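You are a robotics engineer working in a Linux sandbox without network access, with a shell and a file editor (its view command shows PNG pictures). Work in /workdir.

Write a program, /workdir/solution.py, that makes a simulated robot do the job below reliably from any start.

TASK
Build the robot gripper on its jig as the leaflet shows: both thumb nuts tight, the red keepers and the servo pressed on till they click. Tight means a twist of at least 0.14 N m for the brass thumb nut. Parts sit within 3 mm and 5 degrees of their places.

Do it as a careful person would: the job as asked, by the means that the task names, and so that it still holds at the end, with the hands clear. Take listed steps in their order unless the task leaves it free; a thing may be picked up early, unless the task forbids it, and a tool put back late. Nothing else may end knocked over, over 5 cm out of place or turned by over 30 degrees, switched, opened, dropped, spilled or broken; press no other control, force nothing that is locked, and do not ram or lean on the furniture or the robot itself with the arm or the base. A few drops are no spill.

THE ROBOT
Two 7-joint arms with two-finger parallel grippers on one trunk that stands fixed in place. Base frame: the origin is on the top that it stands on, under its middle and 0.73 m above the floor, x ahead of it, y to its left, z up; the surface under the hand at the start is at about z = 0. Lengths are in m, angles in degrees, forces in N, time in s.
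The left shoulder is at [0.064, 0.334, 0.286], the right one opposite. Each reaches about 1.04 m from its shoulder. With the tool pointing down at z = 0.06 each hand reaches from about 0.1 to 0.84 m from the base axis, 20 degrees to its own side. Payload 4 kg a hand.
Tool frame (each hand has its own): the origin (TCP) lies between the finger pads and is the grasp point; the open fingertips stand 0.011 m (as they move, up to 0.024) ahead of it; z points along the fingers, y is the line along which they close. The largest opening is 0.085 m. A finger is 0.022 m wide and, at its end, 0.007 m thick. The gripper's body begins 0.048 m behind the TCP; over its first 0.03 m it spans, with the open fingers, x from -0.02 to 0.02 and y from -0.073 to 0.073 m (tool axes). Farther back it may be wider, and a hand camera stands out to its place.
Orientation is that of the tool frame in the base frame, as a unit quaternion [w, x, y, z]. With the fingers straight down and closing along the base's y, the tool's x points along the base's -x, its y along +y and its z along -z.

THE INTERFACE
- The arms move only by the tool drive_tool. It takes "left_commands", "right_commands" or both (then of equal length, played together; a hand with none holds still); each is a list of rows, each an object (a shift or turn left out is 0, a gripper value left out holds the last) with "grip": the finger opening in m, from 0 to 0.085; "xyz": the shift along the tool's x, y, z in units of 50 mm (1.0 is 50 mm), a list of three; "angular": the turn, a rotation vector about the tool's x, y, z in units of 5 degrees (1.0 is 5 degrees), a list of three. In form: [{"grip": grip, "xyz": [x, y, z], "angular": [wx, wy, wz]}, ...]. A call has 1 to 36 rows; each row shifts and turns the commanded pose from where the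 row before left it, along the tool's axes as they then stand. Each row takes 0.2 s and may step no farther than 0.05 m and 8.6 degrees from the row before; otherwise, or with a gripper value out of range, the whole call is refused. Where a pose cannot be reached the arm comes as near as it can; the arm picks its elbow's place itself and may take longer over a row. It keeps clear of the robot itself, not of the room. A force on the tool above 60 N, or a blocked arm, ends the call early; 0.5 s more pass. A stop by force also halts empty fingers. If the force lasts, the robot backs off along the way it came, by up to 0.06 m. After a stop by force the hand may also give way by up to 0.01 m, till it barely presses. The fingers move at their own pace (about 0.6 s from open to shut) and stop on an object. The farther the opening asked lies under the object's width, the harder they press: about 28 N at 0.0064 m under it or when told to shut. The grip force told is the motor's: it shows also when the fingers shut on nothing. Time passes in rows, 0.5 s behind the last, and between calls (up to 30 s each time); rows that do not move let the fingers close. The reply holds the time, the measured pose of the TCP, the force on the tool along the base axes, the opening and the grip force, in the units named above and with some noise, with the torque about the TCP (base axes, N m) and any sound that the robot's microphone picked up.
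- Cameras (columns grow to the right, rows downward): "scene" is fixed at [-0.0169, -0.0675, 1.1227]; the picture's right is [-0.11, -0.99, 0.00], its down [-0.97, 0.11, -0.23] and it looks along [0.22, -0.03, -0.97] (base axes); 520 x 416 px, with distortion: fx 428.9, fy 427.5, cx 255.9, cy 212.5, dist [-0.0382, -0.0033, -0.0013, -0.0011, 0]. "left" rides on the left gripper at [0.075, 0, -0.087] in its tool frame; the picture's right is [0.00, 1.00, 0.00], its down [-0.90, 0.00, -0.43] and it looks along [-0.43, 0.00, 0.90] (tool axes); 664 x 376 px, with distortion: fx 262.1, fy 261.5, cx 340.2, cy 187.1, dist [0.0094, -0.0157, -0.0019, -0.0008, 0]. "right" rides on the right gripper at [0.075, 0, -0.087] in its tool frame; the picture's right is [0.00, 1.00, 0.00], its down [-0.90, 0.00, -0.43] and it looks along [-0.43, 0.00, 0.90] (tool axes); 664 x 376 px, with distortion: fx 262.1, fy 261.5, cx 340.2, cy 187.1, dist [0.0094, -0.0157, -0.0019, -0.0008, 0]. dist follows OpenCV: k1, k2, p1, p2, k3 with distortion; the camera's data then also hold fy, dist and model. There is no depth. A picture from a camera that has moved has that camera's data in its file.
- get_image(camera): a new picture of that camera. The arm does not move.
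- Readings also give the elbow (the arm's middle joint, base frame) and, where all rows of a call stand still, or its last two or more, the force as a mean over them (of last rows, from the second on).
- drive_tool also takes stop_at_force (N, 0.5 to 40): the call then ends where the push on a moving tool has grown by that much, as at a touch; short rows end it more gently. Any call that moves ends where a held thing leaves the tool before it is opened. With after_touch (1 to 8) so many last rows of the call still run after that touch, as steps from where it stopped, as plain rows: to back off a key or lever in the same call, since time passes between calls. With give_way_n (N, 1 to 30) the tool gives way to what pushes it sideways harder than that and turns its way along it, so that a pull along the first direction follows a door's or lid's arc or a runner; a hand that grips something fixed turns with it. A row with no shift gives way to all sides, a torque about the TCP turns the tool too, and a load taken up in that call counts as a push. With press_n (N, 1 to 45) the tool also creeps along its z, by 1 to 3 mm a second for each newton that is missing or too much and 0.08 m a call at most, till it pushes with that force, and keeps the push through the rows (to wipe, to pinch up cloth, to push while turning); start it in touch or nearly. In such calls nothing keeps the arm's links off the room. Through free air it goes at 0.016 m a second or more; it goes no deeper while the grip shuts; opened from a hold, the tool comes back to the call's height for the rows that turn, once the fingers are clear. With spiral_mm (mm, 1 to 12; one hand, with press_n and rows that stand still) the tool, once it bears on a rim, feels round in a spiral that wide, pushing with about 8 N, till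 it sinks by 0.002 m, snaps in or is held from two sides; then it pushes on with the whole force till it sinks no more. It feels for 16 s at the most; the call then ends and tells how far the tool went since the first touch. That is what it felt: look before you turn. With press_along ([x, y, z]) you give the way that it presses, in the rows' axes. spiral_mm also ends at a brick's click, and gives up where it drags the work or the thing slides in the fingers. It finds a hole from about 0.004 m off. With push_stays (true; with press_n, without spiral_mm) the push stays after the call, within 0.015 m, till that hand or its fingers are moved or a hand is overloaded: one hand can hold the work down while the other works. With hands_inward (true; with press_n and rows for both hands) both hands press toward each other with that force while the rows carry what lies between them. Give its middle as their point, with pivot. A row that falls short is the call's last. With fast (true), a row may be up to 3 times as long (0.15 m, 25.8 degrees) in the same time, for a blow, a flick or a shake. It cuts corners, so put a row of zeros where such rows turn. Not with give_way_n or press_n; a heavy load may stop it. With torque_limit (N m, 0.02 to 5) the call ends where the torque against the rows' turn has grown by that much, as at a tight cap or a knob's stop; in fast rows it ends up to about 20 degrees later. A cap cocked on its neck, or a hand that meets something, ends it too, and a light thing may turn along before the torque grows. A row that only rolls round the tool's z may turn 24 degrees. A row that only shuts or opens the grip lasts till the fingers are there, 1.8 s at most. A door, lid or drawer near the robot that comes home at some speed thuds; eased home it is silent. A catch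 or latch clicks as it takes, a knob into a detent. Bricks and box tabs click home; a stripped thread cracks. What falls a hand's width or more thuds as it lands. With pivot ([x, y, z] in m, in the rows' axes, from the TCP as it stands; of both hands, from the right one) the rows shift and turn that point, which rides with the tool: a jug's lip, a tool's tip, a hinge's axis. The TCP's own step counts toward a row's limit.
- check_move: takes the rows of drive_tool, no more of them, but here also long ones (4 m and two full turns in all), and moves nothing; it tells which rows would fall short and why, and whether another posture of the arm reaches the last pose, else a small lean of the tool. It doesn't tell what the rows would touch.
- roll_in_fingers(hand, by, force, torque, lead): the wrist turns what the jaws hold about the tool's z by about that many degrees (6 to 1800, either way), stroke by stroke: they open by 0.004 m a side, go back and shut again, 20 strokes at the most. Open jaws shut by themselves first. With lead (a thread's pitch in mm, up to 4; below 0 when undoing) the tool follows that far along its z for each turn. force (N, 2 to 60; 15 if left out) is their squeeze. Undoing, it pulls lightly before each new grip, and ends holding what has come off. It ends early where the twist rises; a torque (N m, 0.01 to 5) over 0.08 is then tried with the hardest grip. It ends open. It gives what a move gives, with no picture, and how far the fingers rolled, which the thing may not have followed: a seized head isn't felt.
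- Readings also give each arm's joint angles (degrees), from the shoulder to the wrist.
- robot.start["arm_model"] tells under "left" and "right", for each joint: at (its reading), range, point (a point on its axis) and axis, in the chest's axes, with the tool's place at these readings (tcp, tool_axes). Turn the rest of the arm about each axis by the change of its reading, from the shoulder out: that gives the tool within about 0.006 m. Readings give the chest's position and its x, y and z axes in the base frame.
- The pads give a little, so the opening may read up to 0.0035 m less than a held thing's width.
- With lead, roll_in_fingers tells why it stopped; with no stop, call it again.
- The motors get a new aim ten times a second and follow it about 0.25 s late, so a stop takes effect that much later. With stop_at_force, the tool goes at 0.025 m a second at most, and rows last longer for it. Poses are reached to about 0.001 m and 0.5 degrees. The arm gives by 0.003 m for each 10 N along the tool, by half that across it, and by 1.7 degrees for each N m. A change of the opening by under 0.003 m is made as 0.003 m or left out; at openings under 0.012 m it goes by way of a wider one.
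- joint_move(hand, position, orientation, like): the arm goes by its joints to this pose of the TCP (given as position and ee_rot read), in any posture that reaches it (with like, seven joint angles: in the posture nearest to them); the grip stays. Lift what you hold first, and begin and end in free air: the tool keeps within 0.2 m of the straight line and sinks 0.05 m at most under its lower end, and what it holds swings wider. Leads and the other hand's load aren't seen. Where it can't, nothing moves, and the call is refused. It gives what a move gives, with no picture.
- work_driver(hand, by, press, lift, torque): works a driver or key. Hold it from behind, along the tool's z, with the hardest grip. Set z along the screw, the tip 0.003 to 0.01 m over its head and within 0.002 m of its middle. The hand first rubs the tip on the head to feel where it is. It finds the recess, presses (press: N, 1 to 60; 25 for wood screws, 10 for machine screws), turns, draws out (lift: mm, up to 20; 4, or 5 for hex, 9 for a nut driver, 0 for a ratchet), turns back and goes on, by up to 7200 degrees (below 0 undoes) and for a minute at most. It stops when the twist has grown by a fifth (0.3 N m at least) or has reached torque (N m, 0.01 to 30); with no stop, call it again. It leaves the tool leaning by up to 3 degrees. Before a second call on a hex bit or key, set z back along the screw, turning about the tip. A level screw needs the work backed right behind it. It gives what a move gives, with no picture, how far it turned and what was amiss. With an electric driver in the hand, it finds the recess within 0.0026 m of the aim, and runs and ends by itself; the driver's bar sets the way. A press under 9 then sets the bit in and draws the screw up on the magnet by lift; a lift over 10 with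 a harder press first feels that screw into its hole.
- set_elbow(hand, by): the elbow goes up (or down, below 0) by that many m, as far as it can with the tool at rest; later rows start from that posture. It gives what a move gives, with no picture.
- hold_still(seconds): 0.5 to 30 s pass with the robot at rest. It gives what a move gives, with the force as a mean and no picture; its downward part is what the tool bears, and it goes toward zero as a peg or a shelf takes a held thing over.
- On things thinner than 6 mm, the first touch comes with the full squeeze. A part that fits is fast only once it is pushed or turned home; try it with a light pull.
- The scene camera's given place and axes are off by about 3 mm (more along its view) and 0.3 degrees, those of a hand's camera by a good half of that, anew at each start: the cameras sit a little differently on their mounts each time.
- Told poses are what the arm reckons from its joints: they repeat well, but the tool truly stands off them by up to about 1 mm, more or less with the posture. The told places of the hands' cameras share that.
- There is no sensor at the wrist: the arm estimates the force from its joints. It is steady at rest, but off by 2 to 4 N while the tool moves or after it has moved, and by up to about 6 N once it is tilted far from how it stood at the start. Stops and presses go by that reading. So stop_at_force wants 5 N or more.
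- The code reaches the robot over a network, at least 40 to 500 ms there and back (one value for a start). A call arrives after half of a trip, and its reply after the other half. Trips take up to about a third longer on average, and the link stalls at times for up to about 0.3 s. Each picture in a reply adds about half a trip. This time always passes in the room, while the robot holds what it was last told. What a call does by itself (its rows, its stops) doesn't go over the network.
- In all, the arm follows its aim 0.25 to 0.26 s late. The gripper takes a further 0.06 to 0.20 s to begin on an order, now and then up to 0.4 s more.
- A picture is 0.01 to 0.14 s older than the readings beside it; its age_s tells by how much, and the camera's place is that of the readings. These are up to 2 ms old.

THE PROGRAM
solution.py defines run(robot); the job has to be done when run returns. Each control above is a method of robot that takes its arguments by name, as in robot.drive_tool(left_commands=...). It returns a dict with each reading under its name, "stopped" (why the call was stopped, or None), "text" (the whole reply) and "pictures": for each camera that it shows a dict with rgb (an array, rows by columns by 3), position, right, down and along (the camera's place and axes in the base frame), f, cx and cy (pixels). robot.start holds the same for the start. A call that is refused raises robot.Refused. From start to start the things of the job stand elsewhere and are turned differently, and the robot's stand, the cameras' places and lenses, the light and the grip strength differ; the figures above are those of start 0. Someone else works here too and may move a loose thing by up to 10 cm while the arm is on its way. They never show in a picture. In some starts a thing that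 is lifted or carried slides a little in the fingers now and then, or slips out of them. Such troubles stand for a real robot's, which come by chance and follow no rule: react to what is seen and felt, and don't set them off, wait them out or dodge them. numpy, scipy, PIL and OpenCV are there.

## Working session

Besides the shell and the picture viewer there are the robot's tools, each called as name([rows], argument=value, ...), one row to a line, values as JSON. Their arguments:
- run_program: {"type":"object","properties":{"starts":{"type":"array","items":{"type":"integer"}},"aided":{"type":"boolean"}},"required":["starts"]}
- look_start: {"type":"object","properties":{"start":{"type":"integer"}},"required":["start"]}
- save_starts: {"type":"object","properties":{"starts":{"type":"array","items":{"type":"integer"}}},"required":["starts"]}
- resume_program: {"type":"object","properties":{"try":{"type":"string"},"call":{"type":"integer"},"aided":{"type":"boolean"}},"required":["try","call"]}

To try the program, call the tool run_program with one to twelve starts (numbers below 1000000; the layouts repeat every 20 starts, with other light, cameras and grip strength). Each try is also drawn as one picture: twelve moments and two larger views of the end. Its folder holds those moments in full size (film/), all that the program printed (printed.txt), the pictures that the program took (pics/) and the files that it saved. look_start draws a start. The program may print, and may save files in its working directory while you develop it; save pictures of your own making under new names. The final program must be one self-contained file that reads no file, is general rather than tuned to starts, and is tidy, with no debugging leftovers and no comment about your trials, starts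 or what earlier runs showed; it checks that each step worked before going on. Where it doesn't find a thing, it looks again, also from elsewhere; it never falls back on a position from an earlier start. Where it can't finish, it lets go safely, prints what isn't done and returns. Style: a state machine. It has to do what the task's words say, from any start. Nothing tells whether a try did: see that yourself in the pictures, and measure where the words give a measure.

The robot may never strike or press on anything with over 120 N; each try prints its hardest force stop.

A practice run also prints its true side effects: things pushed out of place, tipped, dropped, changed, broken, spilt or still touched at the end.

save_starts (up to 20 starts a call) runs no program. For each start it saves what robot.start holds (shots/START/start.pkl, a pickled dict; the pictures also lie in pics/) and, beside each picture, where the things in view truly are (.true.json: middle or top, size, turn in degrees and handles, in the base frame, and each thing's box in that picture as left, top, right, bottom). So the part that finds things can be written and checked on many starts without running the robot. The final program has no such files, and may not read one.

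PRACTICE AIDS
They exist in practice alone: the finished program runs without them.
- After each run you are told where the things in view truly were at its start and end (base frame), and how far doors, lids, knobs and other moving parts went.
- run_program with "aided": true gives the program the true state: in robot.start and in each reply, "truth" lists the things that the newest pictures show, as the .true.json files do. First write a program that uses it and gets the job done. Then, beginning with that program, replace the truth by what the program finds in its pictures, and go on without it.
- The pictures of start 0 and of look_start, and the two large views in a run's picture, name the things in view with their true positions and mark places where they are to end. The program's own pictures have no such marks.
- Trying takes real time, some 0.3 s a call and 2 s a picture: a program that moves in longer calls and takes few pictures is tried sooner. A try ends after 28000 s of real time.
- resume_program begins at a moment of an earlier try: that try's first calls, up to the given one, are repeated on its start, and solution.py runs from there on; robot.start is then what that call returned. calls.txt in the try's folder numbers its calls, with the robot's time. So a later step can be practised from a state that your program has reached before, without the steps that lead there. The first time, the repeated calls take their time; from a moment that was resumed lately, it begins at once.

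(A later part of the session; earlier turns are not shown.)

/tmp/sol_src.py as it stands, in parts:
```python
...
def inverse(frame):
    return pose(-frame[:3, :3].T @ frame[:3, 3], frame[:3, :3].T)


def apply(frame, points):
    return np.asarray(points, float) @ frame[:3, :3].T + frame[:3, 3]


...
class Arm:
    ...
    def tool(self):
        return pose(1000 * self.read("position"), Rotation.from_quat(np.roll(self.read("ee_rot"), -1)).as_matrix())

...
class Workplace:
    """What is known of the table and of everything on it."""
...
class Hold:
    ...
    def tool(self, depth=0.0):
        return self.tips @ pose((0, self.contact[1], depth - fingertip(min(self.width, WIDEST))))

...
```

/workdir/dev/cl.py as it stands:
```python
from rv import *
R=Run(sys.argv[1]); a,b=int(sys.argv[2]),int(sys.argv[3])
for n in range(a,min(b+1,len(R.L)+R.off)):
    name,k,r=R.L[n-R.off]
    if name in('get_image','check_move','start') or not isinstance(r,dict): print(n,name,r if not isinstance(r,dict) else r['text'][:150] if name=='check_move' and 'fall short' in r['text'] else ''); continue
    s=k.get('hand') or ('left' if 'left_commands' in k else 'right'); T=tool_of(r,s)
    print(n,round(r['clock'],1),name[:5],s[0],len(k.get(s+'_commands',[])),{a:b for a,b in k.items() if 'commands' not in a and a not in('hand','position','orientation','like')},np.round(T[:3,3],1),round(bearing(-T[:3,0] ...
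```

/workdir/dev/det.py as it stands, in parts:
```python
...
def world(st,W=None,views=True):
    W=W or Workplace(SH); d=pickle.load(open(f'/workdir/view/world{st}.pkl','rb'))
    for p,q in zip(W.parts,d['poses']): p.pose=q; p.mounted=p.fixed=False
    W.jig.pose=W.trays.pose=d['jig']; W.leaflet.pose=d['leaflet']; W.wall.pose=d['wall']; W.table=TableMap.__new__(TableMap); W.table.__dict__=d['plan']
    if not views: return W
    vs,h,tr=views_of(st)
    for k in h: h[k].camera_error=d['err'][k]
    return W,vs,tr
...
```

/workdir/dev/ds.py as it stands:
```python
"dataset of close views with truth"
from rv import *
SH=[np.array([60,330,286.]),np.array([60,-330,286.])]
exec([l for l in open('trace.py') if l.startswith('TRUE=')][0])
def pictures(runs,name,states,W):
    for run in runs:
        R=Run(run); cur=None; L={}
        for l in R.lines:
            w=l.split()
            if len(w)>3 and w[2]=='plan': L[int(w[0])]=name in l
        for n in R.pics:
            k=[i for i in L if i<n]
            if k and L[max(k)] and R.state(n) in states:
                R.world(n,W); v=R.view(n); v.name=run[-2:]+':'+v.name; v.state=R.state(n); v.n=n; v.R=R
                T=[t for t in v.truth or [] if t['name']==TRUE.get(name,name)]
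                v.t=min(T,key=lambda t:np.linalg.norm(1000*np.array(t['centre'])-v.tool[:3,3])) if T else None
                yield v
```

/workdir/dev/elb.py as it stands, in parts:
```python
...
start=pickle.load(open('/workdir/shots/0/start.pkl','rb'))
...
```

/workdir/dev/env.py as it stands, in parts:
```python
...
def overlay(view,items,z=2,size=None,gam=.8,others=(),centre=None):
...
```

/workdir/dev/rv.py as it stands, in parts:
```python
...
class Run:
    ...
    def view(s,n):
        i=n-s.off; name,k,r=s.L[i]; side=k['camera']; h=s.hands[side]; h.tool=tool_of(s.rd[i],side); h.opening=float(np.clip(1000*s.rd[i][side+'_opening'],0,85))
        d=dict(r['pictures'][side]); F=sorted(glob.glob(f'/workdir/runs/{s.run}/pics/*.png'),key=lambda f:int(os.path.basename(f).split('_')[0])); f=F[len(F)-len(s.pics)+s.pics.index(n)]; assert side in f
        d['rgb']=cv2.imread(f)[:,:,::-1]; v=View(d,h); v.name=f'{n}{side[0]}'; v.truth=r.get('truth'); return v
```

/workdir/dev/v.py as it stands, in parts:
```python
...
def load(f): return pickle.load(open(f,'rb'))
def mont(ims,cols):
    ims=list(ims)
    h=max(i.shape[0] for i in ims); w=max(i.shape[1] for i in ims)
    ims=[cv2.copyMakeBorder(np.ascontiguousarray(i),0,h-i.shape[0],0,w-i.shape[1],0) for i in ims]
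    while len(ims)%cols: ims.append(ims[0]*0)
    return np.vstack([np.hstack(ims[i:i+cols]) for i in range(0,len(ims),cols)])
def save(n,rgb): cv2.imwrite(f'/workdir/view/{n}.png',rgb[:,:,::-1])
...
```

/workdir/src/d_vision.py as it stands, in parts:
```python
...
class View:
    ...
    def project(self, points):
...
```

```bash
cd /workdir/runs; for r in 016_start0 016_start1 016_start13 016_start17; do echo $r; awk '/ plan /{p=$4" "$5} /STATE/{s=$4} / held /{ if (s!="grasp") print p,s,$0}' $r/log.txt | tr -d '[]' | awk '{m=0; for(i=1;i<=NF;i++) if($i=="d"){for(j=1;j<=7;j++) if(j!=4 && ($(i+j)>1.5||$(i+j)<-1.5)) m=1} if(m) print}' | cut -c1-200; grep -E "short|SPIRAL" $r/log.txt | cut -c1-130 | head -22; done
```

```text
016_start0
thumb nut lay_down 122 256s held 0.54 d -2.05 -1.88  2.44 rot -0.05 -0.42 -0.16 open 20.80
orange link align 205 401s held 0.73 d -1.8   0.65 -0.34 rot  0.1   0.03 -0.17 open 12.50
orange link lay_down 280 547s held 0.88 d  0.69 -1.76 -0.67 rot  0.03  1.54 -0.23 open 60.50
yellow gear align 353 692s held 0.71 d -1.56 -1.34 -0.43 rot  0.31 -0.23  0.17 open 12.80
red keeper align 409 796s held 0.62 d -1.52 -0.39 -0.46 rot -0.16  0.01  0.05 open 14.70
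servo right align 597 1496s held 0.64 d -0.71  1.62 -0.45 rot 0.29 0.06 0.23 open 19.80
99 210s short palm plate 1.03 [ 0.31 -0.07  1.03] 0.29 [ 0.3 -0.9  0.9]
159 315s short blue-dot finger -0.46 [ 0.11  1.34 -0.52] 0.27 [1.7 2.3 6. ]
184 364s short yellow-dot finger -0.85 [-0.15 -0.41 -0.86] 0.30 [-0.2  1.1  4.2]
211 412s short orange link -0.01 [-0.07  0.14 -0.01] 0.54 [1.2 0.3 0.8]
309 613s short orange link 0.42 [-0.02 -0.76  0.43] 0.15 [1.5 0.7 0.5]
332 651s short blue gear arm -0.78 [-0.09 -0.1  -0.78] 0.23 [ 0.1  0.6 -0.3]
357 700s short yellow gear arm 0.64 [-0.1   0.15  0.64] 0.35 [0.9 1.1 0.4]
380 741s short wrist stub 0.62 [0.06 0.05 0.62] 0.18 [-0.2  2.2  0. ]
413 803s short red keeper 0.51 [ 0.52 -0.43  0.49] 0.64 [0.8 0.7 2.2]
440 851s short red keeper 2.01 [-0.03  0.    2.01] 0.26 [0.3 0.8 1.6]
466 899s short cover plate -0.44 [ 0.77  0.41 -0.44] 0.11 [1.3 0.3 5.5]
491 936s short thumb nut 4.78 [-0.25  0.04  4.79] 0.22 [1.1 1.1 1.3]
535 1203s short thumb nut 4.53 [-0.64  0.02  4.53] 0.22 [1.1 1.4 1.2]
603 1507s short servo 6.46 [-0.23  0.6   6.44] 0.44 [ 1.4 -1.   1. ]
604 1513s SPIRAL [-2.63 -0.8   0.34] 0.30 [ 2.5 -0.7  1.4]
016_start1
yellow gear align 291 505s held 0.71 d  1.19 -1.28  1.37 rot  0.44 -4.34 -0.17 open 12.90
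wrist stub align 315 550s held 0.56 d  0.22 -0.97  1.11 rot -0.09  1.97  0.29 open 23.50
servo right align 538 1278s held 0.62 d -0.96  1.88  0.01 rot  0.24 -0.4   0.17 open 20.10
104 210s short palm plate 0.49 [-0.2  -0.38  0.49] 0.34 [ 0.  -1.4  0.4]
147 270s short blue-dot finger 6.37 [-0.   -0.64  6.4 ] 0.08 [-1.6 -0.4 -0.4]
148 277s SPIRAL [-0.5   1.96 -1.5 ] 0.74 [-0.9  0.   1.4]
199 354s short yellow-dot finger -0.23 [ 0.18 -0.42 -0.24] 0.41 [-1.6  1.5  4.5]
222 390s short orange link 11.37 [-0.51 -0.51 11.37] 0.07 [-1.1 -0.5  1. ]
223 394s SPIRAL [ 0.89 -0.11 -2.23] 0.56 [ 0.4 -1.3 -1.2]
246 428s short orange link 0.15 [-0.42  0.25  0.15] 0.29 [-0.2  0.8  1. ]
269 463s short blue gear arm 0.06 [-0.03 -0.36  0.06] 0.72 [-2.3  0.5  5.9]
297 514s short yellow gear arm 0.47 [-0.55  0.21  0.48] 0.26 [-0.2  1.8  0.9]
319 557s short wrist stub -0.05 [-0.77  0.14 -0.05] 0.19 [-1.1  1.   1.1]
342 589s short red keeper 1.24 [0.19 0.05 1.25] 0.22 [-0.2 -0.7  0.8]
396 696s short red keeper 2.00 [-0.49  0.13  2.01] 0.46 [0.5 2.7 1.1]
423 737s short cover plate -0.31 [ 0.16  0.51 -0.3 ] 0.15 [ 0.2 -0.4  4.9]
446 769s short thumb nut 4.60 [-0.01 -0.71  4.6 ] 0.53 [-1.1  2.1 -1.2]
494 1031s short thumb nut 3.71 [-0.01  0.85  3.73] 0.21 [-3.1  1.4 -1.3]
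542 1285s short servo 4.28 [-0.85 -0.15  4.25] 0.31 [ 0.1  2.  -1.5]
543 1293s SPIRAL [-0.85 -1.75 -0.15] 1.40 [-0.6  1.5 -0.1]
016_start13
orange link lay_down 166 362s held 0.83 d  11.88   3.86 -14.3  rot -0.85 21.37  0.31 open 60.50
wrist stub align 324 630s held 0.74 d -0.89 -0.19  0.11 rot  2.03 -0.33  2.12 open 24.10
81 203s short palm plate 0.67 [0.15 0.04 0.68] 0.39 [0.6 1.1 1.6]
125 285s short blue-dot finger -0.90 [-0.5   0.2  -0.89] 0.49 [-0.1  0.6  7.4]
147 324s short yellow-dot finger 0.30 [-0.09 -0.2   0.3 ] 0.43 [0.6 0.9 1.8]
192 404s short orange link -0.13 [-0.5  -0.67 -0.1 ] 0.26 [0.8 1.  1.7]
215 441s short orange link 0.69 [0.13 0.04 0.69] 0.19 [ 0.9 -1.   0.6]
238 477s short blue gear arm -0.31 [-0.26 -0.11 -0.31] 0.42 [-0.3  0.4  1.9]
303 592s short yellow gear arm 0.03 [ 0.22 -0.42  0.03] 0.44 [-0.8  1.4  1.6]
328 637s short wrist stub 29.84 [ 0.42  0.11 29.84] 0.07 [-1.5  2.1  0.1]
329 641s SPIRAL [-0.78 -0.09  0.14] 0.22 [ 0.9  2.8 -1.3]
360 695s short red keeper 1.60 [-0.34 -0.24  1.59] 0.39 [-0.4  0.9  1.4]
387 742s short red keeper 2.18 [0.2  0.17 2.18] 0.17 [ 1.1 -0.5  1.7]
412 788s short cover plate 6.20 [ 0.41 -0.61  6.2 ] 0.23 [1.2 0.2 0. ]
413 796s SPIRAL [-0.09 -1.51 -0.2 ] 1.80 [-0.1  1.   0.2]
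430 824s   ! check_move {'left hand would fall short': 'row 10, 11 (row 10: joint 4 at its end (1 is at the shoulder); short by 0.
432 825s   ! check_move {'left hand would fall short': 'row 10, 11 (row 10: joint 4 at its end (1 is at the shoulder); short by 0.
468 888s short thumb nut 5.37 [-0.29 -0.33  5.38] 0.12 [-0.3 -0.4  0.8]
522 1188s short thumb nut 5.68 [-0.42 -0.44  5.67] 0.26 [-0.5  0.2  2.1]
567 1446s short servo 5.10 [ 0.78 -0.52  5.12] 0.31 [1.6 0.  1.4]
568 1452s SPIRAL [-2.42  0.58 -1.38] 0.43 [1.5 0.1 2.3]
016_start17
orange link lay_down 150 392s held 0.87 d  5.94  1.81 -8.43 rot 0.99 5.64 0.63 open 60.40
orange link lay_down 211 520s held 0.87 d  0.57 -1.49 -1.16 rot 0.43 2.31 0.17 open 60.40
red keeper align 398 902s held 0.70 d -1.55 -0.88 -0.36 rot 0.37 0.12 0.25 open 14.90
cover plate align 452 1012s held 0.52 d  1.51  0.41 -0.06 rot  0.08  0.06 -0.14 open 28.10
79 227s short palm plate 0.19 [0.04 0.45 0.18] 0.18 [-0.1 -1.3 -1.2]
106 290s short blue-dot finger 0.00 [-0.17 -0.25  0.01] 0.21 [0.6 0.8 7.3]
129 338s short yellow-dot finger 0.56 [ 0.25 -0.06  0.56] 0.32 [0.8 2.5 5.6]
176 442s short orange link -0.37 [-0.32 -0.75 -0.39] 0.32 [-2.3 -0.5 -0.2]
193 478s   ! check_move {'right hand would fall short': "row 28 (row 28: the arm would meet the robot's body; short by 0.256 m and
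195 480s   ! check_move {'right hand would fall short': "row 28 (row 28: the arm would meet the robot's body; short by 0.218 m and
199 490s   ! check_move {'right hand would fall short': "row 28 (row 28: the arm would meet the robot's body; short by 0.284 m and
201 492s   ! check_move {'right hand would fall short': "row 28 (row 28: the arm would meet the robot's body; short by 0.284 m and
206 512s   ! drive_tool {'right hand out of reach, approached as far as the arm can': 'row 14 (row 14: joint 7 at its end (1 is at
206 512s TROUBLE the arm fell short
208 515s   ! drive_tool {'right hand out of reach, approached as far as the arm can': 'row 2 (row 2: joint 7 at its end (1 is at t
239 579s short orange link 0.50 [0.14 0.13 0.49] 0.10 [0.7 0.1 1.3]
262 623s short blue gear arm 0.45 [ 0.3  -0.85  0.47] 0.28 [-0.2  0.4  1.5]
345 791s short yellow gear arm 0.48 [0.12 0.02 0.48] 0.30 [-1.9 -2.1  0.2]
370 844s short wrist stub -1.10 [-0.4  -0.13 -1.08] 0.25 [-0.2  2.1  5.6]
402 911s short red keeper 1.26 [-0.32 -0.34  1.28] 0.36 [-2.2 -1.5  0.5]
429 966s short red keeper 0.57 [ 0.26 -0.47  0.56] 0.52 [-1.7  0.5  0.5]
458 1024s short cover plate 1.95 [0.41 0.92 1.96] 0.59 [-1.6 -1.6  0. ]
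482 1074s short thumb nut 4.49 [-1.   -0.3   4.46] 0.39 [-2.  -1.1  0.1]
530 1369s short thumb nut 6.55 [0.06 0.29 6.56] 0.55 [0.2 0.2 0.7]
572 1636s   ! check_move {'left hand would fall short': 'row 1, 2, 3, 4 (row 1: the arm would meet the other arm; short by 0.099 m
574 1638s   ! check_move {'left hand would fall short': 'row 1, 2, 3, 4 (row 1: the arm would meet the other arm; short by 0.1 m a
```

```bash
cd /workdir/dev; python3 - <<'E'
from ds import *
W=Workplace(SH); ims=[]
for run,ns in (('016_start13',(158,162,166,428)),('016_start17',(142,146,150)),('016_start0',(114,))):
    R=Run(run)
    for n in ns:
        n=min(R.pics,key=lambda p:abs(p-n)); R.world(n,W); v=R.view(n)
        t=min(v.truth,key=lambda t:np.linalg.norm(1000*np.array(t['centre'])-apply(v.tool,(0,0,20)))); print(run,n,t['name'],t['centre'],t['tilt'],apply(inverse(v.tool),1000*np.array(t['centre'])),v.tool[:3,2])
        ims.append(overlay(v,[],1.8,(350,300),.7,centre=v.project(1000*np.array(t['centre']))))
save('a',mont(ims,4))
E
grep -E "^(15[0-9]|16[0-9]|42[0-9]) " ../runs/016_start13/log.txt | grep -v STATE| cut -c1-200
```

```text
016_start13 158 orange link [0.258, -0.202, 0.009] 0 [ 7.5   0.45 75.07] [-0. -0. -1.]
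016_start13 162 orange link [0.258, -0.203, 0.009] 0 [ 8.17 -0.38 15.71] [ 0.   -0.02 -1.  ]
016_start13 166 orange link [0.193, -0.174, 0.047] 21 [ 8.13  0.63 16.06] [ 0.35 -0.03 -0.93]
016_start13 428 brass thumb nut [0.2, -0.308, 0.007] 0 [ 4.44  0.77 17.74] [ 0.    0.01 -1.  ]
016_start17 142 orange link [0.304, -0.403, 0.009] 0 [ 6.94 -0.45 75.56] [-0.18  0.01 -0.98]
016_start17 146 orange link [0.304, -0.404, 0.009] 0 [ 7.37  0.63 15.86] [-0.17  0.   -0.98]
016_start17 150 orange link [0.448, -0.16, 0.036] 6 [ 7.58  0.09 16.17] [-0.06  0.01 -1.  ]
016_start0 114 brass thumb nut [0.271, -0.126, 0.015] 0 [-0.38  0.01 21.56] [ 0.09 -0.15 -0.98]
152 330s   jig 0.63 [ 1.19 -0.02 -0.41] [ 0.03  0.12 -0.17]
152 330s inspect yellow-dot finger 0.70 [ 0.41 -0.    0.43] [ 0.44 -1.01  0.07] (true-est [-0.  -0.3  0.9] tilt 0)
152 330s plan orange link left move cost 8.10 w 60.50 72.50 hold [0.  6.  0.7] [ 0.  0. -1.] at [ 251. -201.   24.] roll -70 to [ 182. -172.   20.] -76
158 342s part orange link ([ 256.3 -202.6    5.3] tilt 9.23) score 0.73 (true-est [1.7 0.6 3.7] tilt 0)
158 342s plan orange link left move cost 10.16 w 60.50 72.50 hold [-0.   5.9  3.7] [ 0.   -0.16 -0.99] at [ 250. -202.   24.] roll -71 to [ 179. -172.   23.] -94
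161 357s closed 60.50 60.50 (1.04 0.59) 30.4
162 357s   near 0.41 far 0.62 (13.97 15.38)
162 357s held 0.62 d [-9.48 -2.09 11.32] rot [  1.67 -11.67   0.67] open 60.50
166 362s   near 0.38 far 0.83 (19.32 20.32)
166 362s held 0.83 d [ 11.88   3.86 -14.3 ] rot [-0.85 21.37  0.31] open 60.50
424 811s part thumb nut ([ 195.9 -310.9    2. ] tilt 19.98) score 0.62 (true-est [3.1 3.9 5. ] tilt 0)
424 811s plan thumb nut left move cost 0.46 w 20.20 32.20 hold [0.6 0.6 6.2] [ 0.24  0.24 -0.94] at [ 196. -311.   25.] roll -123 to [ 350. -360.   29.] -52
427 822s closed 20.10 20.20 (0.67 0.66) 30.6
428 822s   near 0.18 far 0.43 (6.29 19.18)
428 822s held 0.43 d [ 4.28  1.26 -3.34] rot [ 0.15 19.48  0.12] open 20.10
```

View /workdir/view/a.png

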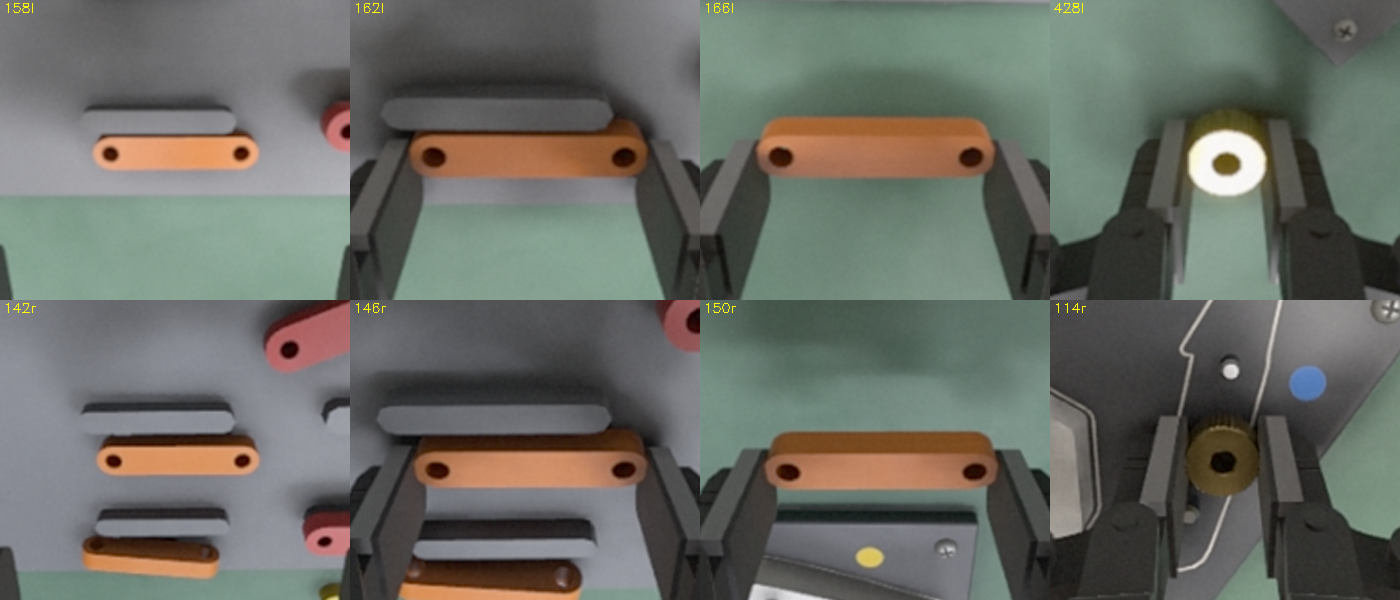

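```bash
cd /workdir/dev; grep -h "check_move\|out of reach" ../runs/016_start{0,1,13,17}/log.txt | cut -c1-330 | head -14; python3 - 016_start17 188 214 q < cl.py | cut -c1-230; grep -E "^(18[0-9]|19[0-9]|20[0-9]) .*(plan|part)" ../runs/016_start17/log.txt | cut -c1-220; grep -E "^(56[0-9]|57[0-9]) .*(plan|part)" ../runs/016_start17/log.txt | cut -c1-220
```

```text
430 824s   ! check_move {'left hand would fall short': 'row 10, 11 (row 10: joint 4 at its end (1 is at the shoulder); short by 0.006 m and 2.0 degrees; no clear posture reaches the last pose from here; it does with the tool turned by [-14.0, -4.0, 0.0] degrees about the base axes)'}
431 825s   ! set_elbow {'left hand out of reach, approached as far as the arm can': 'row 1'}
432 825s   ! check_move {'left hand would fall short': 'row 10, 11 (row 10: joint 4 at its end (1 is at the shoulder); short by 0.006 m and 2.0 degrees; no clear posture reaches the last pose from here; it does with the tool turned by [-14.0, -4.0, 0.0] degrees about the base axes)'}
193 478s   ! check_move {'right hand would fall short': "row 28 (row 28: the arm would meet the robot's body; short by 0.256 m and 0.0 degrees; another posture of the arm reaches the last pose)"}
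194 480s   ! set_elbow {'right hand out of reach, approached as far as the arm can': 'row 1'}
195 480s   ! check_move {'right hand would fall short': "row 28 (row 28: the arm would meet the robot's body; short by 0.218 m and 0.0 degrees; another posture of the arm reaches the last pose)"}
199 490s   ! check_move {'right hand would fall short': "row 28 (row 28: the arm would meet the robot's body; short by 0.284 m and 0.0 degrees; another posture of the arm reaches the last pose)"}
200 492s   ! set_elbow {'right hand out of reach, approached as far as the arm can': 'row 1'}
201 492s   ! check_move {'right hand would fall short': "row 28 (row 28: the arm would meet the robot's body; short by 0.284 m and 0.0 degrees; another posture of the arm reaches the last pose)"}
206 512s   ! drive_tool {'right hand out of reach, approached as far as the arm can': 'row 14 (row 14: joint 7 at its end (1 is at the shoulder); short by 0.003 m and 5.0 degrees)'}
208 515s   ! drive_tool {'right hand out of reach, approached as far as the arm can': 'row 2 (row 2: joint 7 at its end (1 is at the shoulder); short by 0.008 m and 0.0 degrees)'}
572 1636s   ! check_move {'left hand would fall short': 'row 1, 2, 3, 4 (row 1: the arm would meet the other arm; short by 0.099 m and 0.0 degrees; another posture of the arm reaches the last pose)'}
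573 1638s   ! set_elbow {'left hand out of reach, approached as far as the arm can': 'row 1'}
574 1638s   ! check_move {'left hand would fall short': 'row 1, 2, 3, 4 (row 1: the arm would meet the other arm; short by 0.1 m and 0.0 degrees; another posture of the arm reaches the last pose)'}
188 468.6 drive r 4 {} [ 268.8 -393.6   84.6] 173.2 F [-1.3, -0.4, -2.3] M [0.06, -0.32, 0.05] o 73.2 0.1   [-22.4, 21.3, -9.1, 136.1, 8.4, 33.1, -0.5]
189 472.3 drive r 13 {'stop_at_force': 8} [ 258.2 -391.5   25.6] 173.2 F [-0.9, -0.6, -0.2] M [0.15, -0.21, 0.07] o 73.2 0.0   [-18.5, 32.3, -4.2, 140.9, 12.4, 17.3, -4.2]
190 475.2 drive r 2 {} [ 258.6 -391.3   25.8] 173.5 F [-1.6, -0.5, -1.0] M [0.13, -0.28, 0.07] o 60.4 28.6   [-19.3, 32.2, -4.7, 141.0, 12.4, 17.1, -3.7]
191 get_image 
192 478.1 drive r 3 {} [ 258.6 -392.4   39.8] 173.3 F [-2.9, -0.7, -2.2] M [-0.07, -0.5, -0.06] o 60.4 28.8   [-20.6, 29.3, -6.1, 140.4, 11.6, 20.7, -2.7]
193 check_move right hand would fall short: row 28 (row 28: the arm would meet the robot's body; short by 0.256 m and 0.0 degrees; another posture of the arm reaches
194 480.5 set_e r 0 {'by': 0.3} [ 258.5 -392.3   39.6] 173.5 F [-2.8, -0.8, -2.3] M [-0.04, -0.46, -0.07] o 60.4 28.8   [-20.6, 29.3, -6.0, 140.4, 11.6, 20.6, -2.7]
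195 check_move right hand would fall short: row 28 (row 28: the arm would meet the robot's body; short by 0.218 m and 0.0 degrees; another posture of the arm reaches
196 483.4 drive r 2 {} [ 258.5 -392.3   39.6] 173.5 F [-2.9, -0.9, -2.2] M [-0.04, -0.48, -0.08] o 60.4 28.3   [-20.6, 29.3, -6.0, 140.4, 11.6, 20.6, -2.7]
197 487.7 drive r 15 {'stop_at_force': 20} [ 258.5 -392.1  109.7] 173.5 F [-2.7, -1.0, -2.3] M [0.19, -0.54, -0.07] o 60.4 28.6   [-24.7, 15.9, -10.6, 136.0, 6.2, 38.3, 2.5]
198 489.7 drive r 3 {} [ 258.8 -391.9  124. ] 173.4 F [-2.4, -1.1, -2.3] M [0.34, -0.52, -0.14] o 60.4 28.2   [-25.1, 13.5, -10.9, 134.8, 5.3, 41.9, 3.5]
199 check_move right hand would fall short: row 28 (row 28: the arm would meet the robot's body; short by 0.284 m and 0.0 degrees; another posture of the arm reaches
200 492.4 set_e r 0 {'by': 0.3} [ 258.7 -391.8  123.8] 173.5 F [-2.4, -1.3, -2.2] M [0.36, -0.52, -0.16] o 60.4 28.4   [-25.1, 13.6, -10.9, 134.8, 5.3, 41.9, 3.5]
201 check_move right hand would fall short: row 28 (row 28: the arm would meet the robot's body; short by 0.284 m and 0.0 degrees; another posture of the arm reaches
202 495.3 drive r 2 {} [ 258.7 -391.8  123.8] 173.5 F [-2.3, -1.3, -2.2] M [0.36, -0.51, -0.15] o 60.4 29.2   [-25.1, 13.6, -10.9, 134.8, 5.3, 41.9, 3.5]
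203 497.6 drive r 3 {} [ 259.2 -392.4  138.1] 173.4 F [-2.4, -1.9, -2.7] M [0.27, -0.32, -0.16] o 60.4 28.7   [-25.5, 11.3, -11.1, 133.5, 4.5, 45.3, 4.5]
204 check_move 
205 507.3 drive r 36 {} [ 187.5 -260.6  329.5] 38.6 F [-0.5, -2.7, -1.0] M [0.48, -0.41, -0.11] o 60.4 28.5   [-34.2, -3.5, -13.1, 118.8, -20.7, 98.1, -116.2]
206 511.5 drive r 33 {} [ 164.8 -214.1  329.8] -10.6 F [-2.4, -2.9, -0.9] M [0.5, -0.63, -0.3] o 60.4 28.6   [-34.9, 0.9, -13.1, 126.5, -28.3, 98.4, -175.2]
207 513.1 drive r 2 {} [ 164.8 -214.1  329.8] -10.5 F [-2.1, -2.9, -1.1] M [0.52, -0.61, -0.28] o 60.4 28.7   [-34.9, 0.9, -13.1, 126.5, -28.3, 98.4, -175.2]
208 514.9 drive r 3 {} [ 164.4 -215.   336.1] -10.4 F [-1.9, -1.3, -1.5] M [0.33, -0.52, -0.14] o 60.4 28.5   [-35.1, 0.2, -12.9, 125.7, -28.3, 99.9, -175.5]
209 check_move 
210 519.9 drive r 15 {} [ 154.6 -204.4   45.3] -60.9 F [-1.3, -1.5, -1.3] M [0.6, -0.54, -0.23] o 60.4 28.9   [-22.4, 61.0, 3.7, 140.4, -47.3, 46.7, -160.1]
211 get_image 
212 check_move 
213 523.9 drive r 3 {} [ 156.2 -180.5   45.9] -59.7 F [-2.0, -2.7, 0.1] M [0.26, -0.64, -0.12] o 60.4 28.6   [-21.0, 62.0, -0.7, 141.4, -52.0, 44.3, -159.4]
214 526.8 drive r 7 {'stop_at_force': 6} [ 156.9 -180.6   19.6] -59.5 F [-0.4, -3.0, -0.7] M [0.39, -0.45, -0.13] o 60.4 29.1   [-21.4, 67.0, -1.2, 139.4, -54.2, 42.0, -156.3]
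181 449s plan orange link right move cost 29.74 w 60.50 72.50 hold [ 0.   2.7 10.7] [0.   1.   0.07] at [ 249. -390.   27.] roll -4 to [ 435. -171.   23.] 32
187 461s part orange link ([ 249.4 -390.9   10.2] tilt 90.00) score 0.74 (true-est [ 1.6  1.9 -0.2] tilt 90)
187 461s plan orange link right move cost 14.33 w 60.50 72.50 hold [ 0.  -3.4 10. ] [ 0.   -0.98 -0.17] at [ 258. -392.   25.] roll -3 to [ 179. -231.   20.] 159
564 1621s part servo ([  68.8 -235.8   16.8] tilt 5.78) score 0.53 (true-est [-0.8  1.8  2.2] tilt 7)
564 1621s plan servo left mount cost 8.03 w 20.00 32.00 hold [ 2.7 -0.  18.5] [ 0.34 -0.   -0.94] at [  69. -233.   42.] roll -158 to [320. -63.  79.] 81
```

```bash
cd /workdir/dev; cat xarm.py | head -50; cat elb.py; python3 - <<'E'
import pickle
s=pickle.load(open('/workdir/shots/0/start.pkl','rb')); print(s['arm_model']['right'])
E
```

```text
import pickle, time
UPPER_ARM, FOREARM, WRIST_TO_TCP = 421.0, 314.0, 309.5
class Arm:
    def __init__(self, robot, side, state):
        self.robot, self.side, self.state = robot, side, state
        m = robot.start['arm_model'][side]
        self.shoulder = 1000*(np.array(robot.start['chest position'])+[m['point'][0][0],m['point'][0][1],m['point'][1][2]])
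    def read(self,k): return self.state[f'{self.side}_{k}']
    @property
    def tool(self):
        w,x,y,z=self.read('ee_rot')
        return pose(1000*np.array(self.read('position')),Rotation.from_quat([x,y,z,w]).as_matrix())
    def elbow_for(self,wrist):
        span=wrist-self.shoulder; d=np.clip(np.linalg.norm(span),150,UPPER_ARM+FOREARM-1); a=unit(span)
        along=(UPPER_ARM**2-FOREARM**2+d*d)/(2*d)
        return self.shoulder+a*along+unit(Z-a*a[2])*np.sqrt(max(UPPER_ARM**2-along**2,0))
    def hinge(self,p,z):
        wrist=p-WRIST_TO_TCP*z
        return unit(np.cross(wrist-self.elbow_for(wrist),z))
    def roll_for(self,T):
        n=self.hinge(T[:3,3],T[:3,2]); y=-T[:3,1]
        return np.degrees(np.arctan2(np.cross(n,y)@T[:3,2],n@y))
    def with_roll(self,p,z,roll):
        y=-turn(z,roll)@self.hinge(p,z)
        return pose(p,np.column_stack([np.cross(y,z),y,z]))
    def arc(self,A,B):
        r0=self.roll_for(A); now=self.read('joint angles')[6]*(1 if self.side=='left' else -1); r0=now+wrap(r0-now)
        r1=self.roll_for(B)
        a,b=A[:3,3]-self.shoulder,B[:3,3]-self.shoulder
        ra,rb=np.hypot(*a[:2]),np.hypot(*b[:2]); ha,hb=bearing(a),bearing(b)
        n=int(max(np.linalg.norm([rb-ra,np.radians(hb-ha)*max(ra,rb),b[2]-a[2]])/48,(abs(r1-r0-(hb-ha))+angle(A[:3,2],B[:3,2]))/17))+1
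        out=[]
        for s in np.arange(1,n+1)/n:
            p=self.shoulder+turn(Z,ha+s*(hb-ha))@[ra+s*(rb-ra),0,a[2]+s*(b[2]-a[2])]
            out.append(self.with_roll(p,unit(A[:3,2]*(1-s)+B[:3,2]*s),r0+s*(r1-r0)))
        return out
    def follow(self,path,grip=None,step=49,settle=1,**k):
        rows=[];cur=self.tool; fast=False
        for T in path:
            d,a=gap(cur,T); n=int(max(d/step,a/(8.4 if k else 20)))+1; A=cur
            for i in range(1,n+1):
                N=blend(A,T,i/n); D=inverse(cur)@N; v=turn_vector(D[:3,:3]); fast|=np.linalg.norm(v)>8.5
                rows.append({'xyz':(D[:3,3]/50).tolist(),'angular':(v/5).tolist()}); cur=N
        rows+=[{} for _ in range(settle)]
        if grip is not None: rows[0]['grip']=grip/1000
        if fast: k['fast']=True
        for i in range(0,len(rows),36):
            r=self.robot.drive_tool(**{self.side+'_commands':rows[i:i+36]},**k); self.state.update(r)
            if r['stopped']: print('STOP',r['stopped']); break
from rv import *
from types import SimpleNamespace as NS
start=pickle.load(open('/workdir/shots/0/start.pkl','rb'))
for run in sys.argv[1:]:
    R=Run(run); o=[]
    for i,(name,k,r) in enumerate(R.L):
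        if name in('drive_tool','roll_in_fingers','set_elbow') and isinstance(r,dict):
            s=k.get('hand') or ('left' if 'left_commands' in k else 'right'); a=Arm(NS(start=start),s,r); T=a.tool; e=1000*a.read('elbow'); q=a.read('joint angles')
            n=a.shoulder+a.links(T[:3,3],T[:3,2])[0]; o.append((i,np.linalg.norm(e-n),e[2],abs(wrap(a.sign*q[6]-a.roll(T))),*np.abs(q)))
    o=np.array(o); j=o[:,1].argmax()
    print(run,'elbow dev pct',np.percentile(o[:,1],[50,90,100]).round(),'at',o[j,0],'minz',o[:,2].min().round(),'roll err',np.percentile(o[:,3],[50,90,100]).round(),'max|q|',o[:,4:].max(0).round())
{'at': [1.91, 14.91, 39.68, 92.74, -9.65, 75.87, -140.75], 'range': [[-175.0, 175.0], [-126.0, 126.0], [-175.0, 175.0], [2.0, 145.0], [-175.0, 175.0], [-117.0, 117.0], [-175.0, 175.0]], 'point': [[0.06, -0.33, -0.1283], [0.0602, -0.3354, 0.0], [0.1145, -0.3399, 0.2033], [0.1724, -0.3331, 0.4056], [0.3328, -0.4558, 0.3537], [0.4125, -0.5207, 0.3278], [0.4124, -0.5208, 0.1604]], 'axis': [[0.0, 0.0, 1.0], [-0.0334, 0.9994, 0.0], [-0.2572, -0.0086, -0.9663], [0.591, 0.7897, -0.1643], [-0.7514, 0.6131, 0.2439], [0.6319, 0.7751, -0.0017], [0.001, 0.0014, 1.0]], 'slides': [False, False, False, False, False, False, False], 'tcp': [0.4123, -0.521, 0.0183], 'tool_axes': [[-1.0, -0.001, 0.001], [-0.001, 1.0, -0.0014], [-0.001, -0.0014, -1.0]]}
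```

View /workdir/runs/016_start17/film.png

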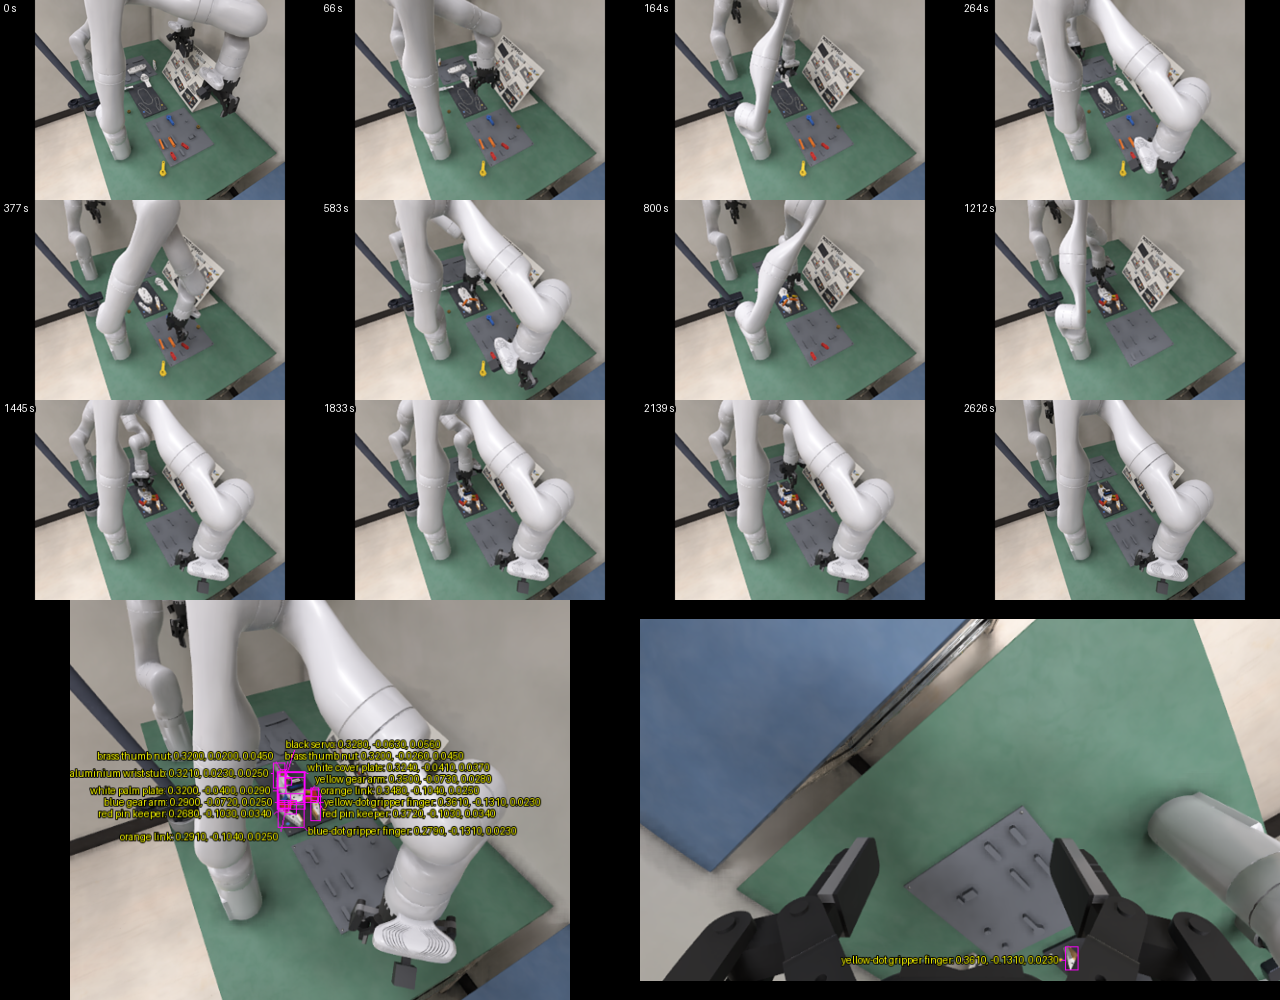

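```bash
cd /workdir/dev; python3 - 016_start0 016_start1 016_start13 016_start17 < elb.py; python3 - <<'E'
import json,glob
for st in range(20):
    o=''
    for f in glob.glob(f'/workdir/shots/{st}/pics/*scene*.true.json'):
        d=json.load(open(f)); L=d if isinstance(d,list) else d.get('things') or list(d.values())[0]
        o+=str([(t['centre'][:2],t['yaw']) for t in L if t['name']=='leaflet'])
        o+=' '+str([(t['name'][-10:],t['tilt']) for t in L if t.get('tilt',0)>25 and t['name']!='leaflet'])
    print(st,o)
E
```

```text
016_start0 elbow dev pct [ 28. 161. 360.] at 19.0 minz 380.0 roll err [ 9. 42. 74.] max|q| [117.  78. 112. 143.  93. 105. 165.]
016_start1 elbow dev pct [ 56. 129. 361.] at 70.0 minz 369.0 roll err [13. 28. 65.] max|q| [ 95.  78. 111. 144.  87.  98. 157.]
016_start13 elbow dev pct [ 47.  88. 152.] at 501.0 minz 470.0 roll err [14. 30. 42.] max|q| [108.  64.  76. 141.  60.  78. 147.]
016_start17 elbow dev pct [ 11. 101. 159.] at 22.0 minz 440.0 roll err [ 2. 27. 46.] max|q| [101.  68.  84. 142.  55. 100. 176.]
0 [([0.62, -0.05], -91.0)] [('range link', 90)]
1 [([0.575, -0.027], -89.0)] [('pin keeper', 90)]
2 [([0.624, 0.0], -90.0)] [('range link', 90)]
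3 [([0.568, -0.091], -91.0)] []
4 [([0.612, 0.173], -89.0)] [('pin keeper', 39)]
5 [([0.619, 0.056], -89.0)] [('range link', 90)]
6 [([0.622, 0.162], -90.0)] []
7 [([0.613, -0.045], -86.0)] [('range link', 90)]
8 [([0.617, 0.199], -90.0)] []
9 [([0.609, 0.182], -90.0)] [('lack servo', 90)]
10 [([0.58, 0.149], -91.0)] [('per finger', 87), ('w gear arm', 26), ('range link', 90)]
11 [([0.624, 0.1], -90.0)] []
12 [([0.625, -0.014], -91.0)] []
13 [([0.618, 0.164], -90.0)] [('wrist stub', 34)]
14 [([0.624, -0.05], -90.0)] []
15 [([0.62, 0.05], -87.0)] []
16 [([0.617, 0.116], -91.0)] [('lack servo', 98)]
17 [([0.619, -0.08], -93.0)] [('range link', 90)]
18 [([0.611, -0.031], -91.0)] [('wrist stub', 34), (' thumb nut', 40)]
19 [([0.567, 0.044], -91.0)] [('range link', 43), ('range link', 28)]
```

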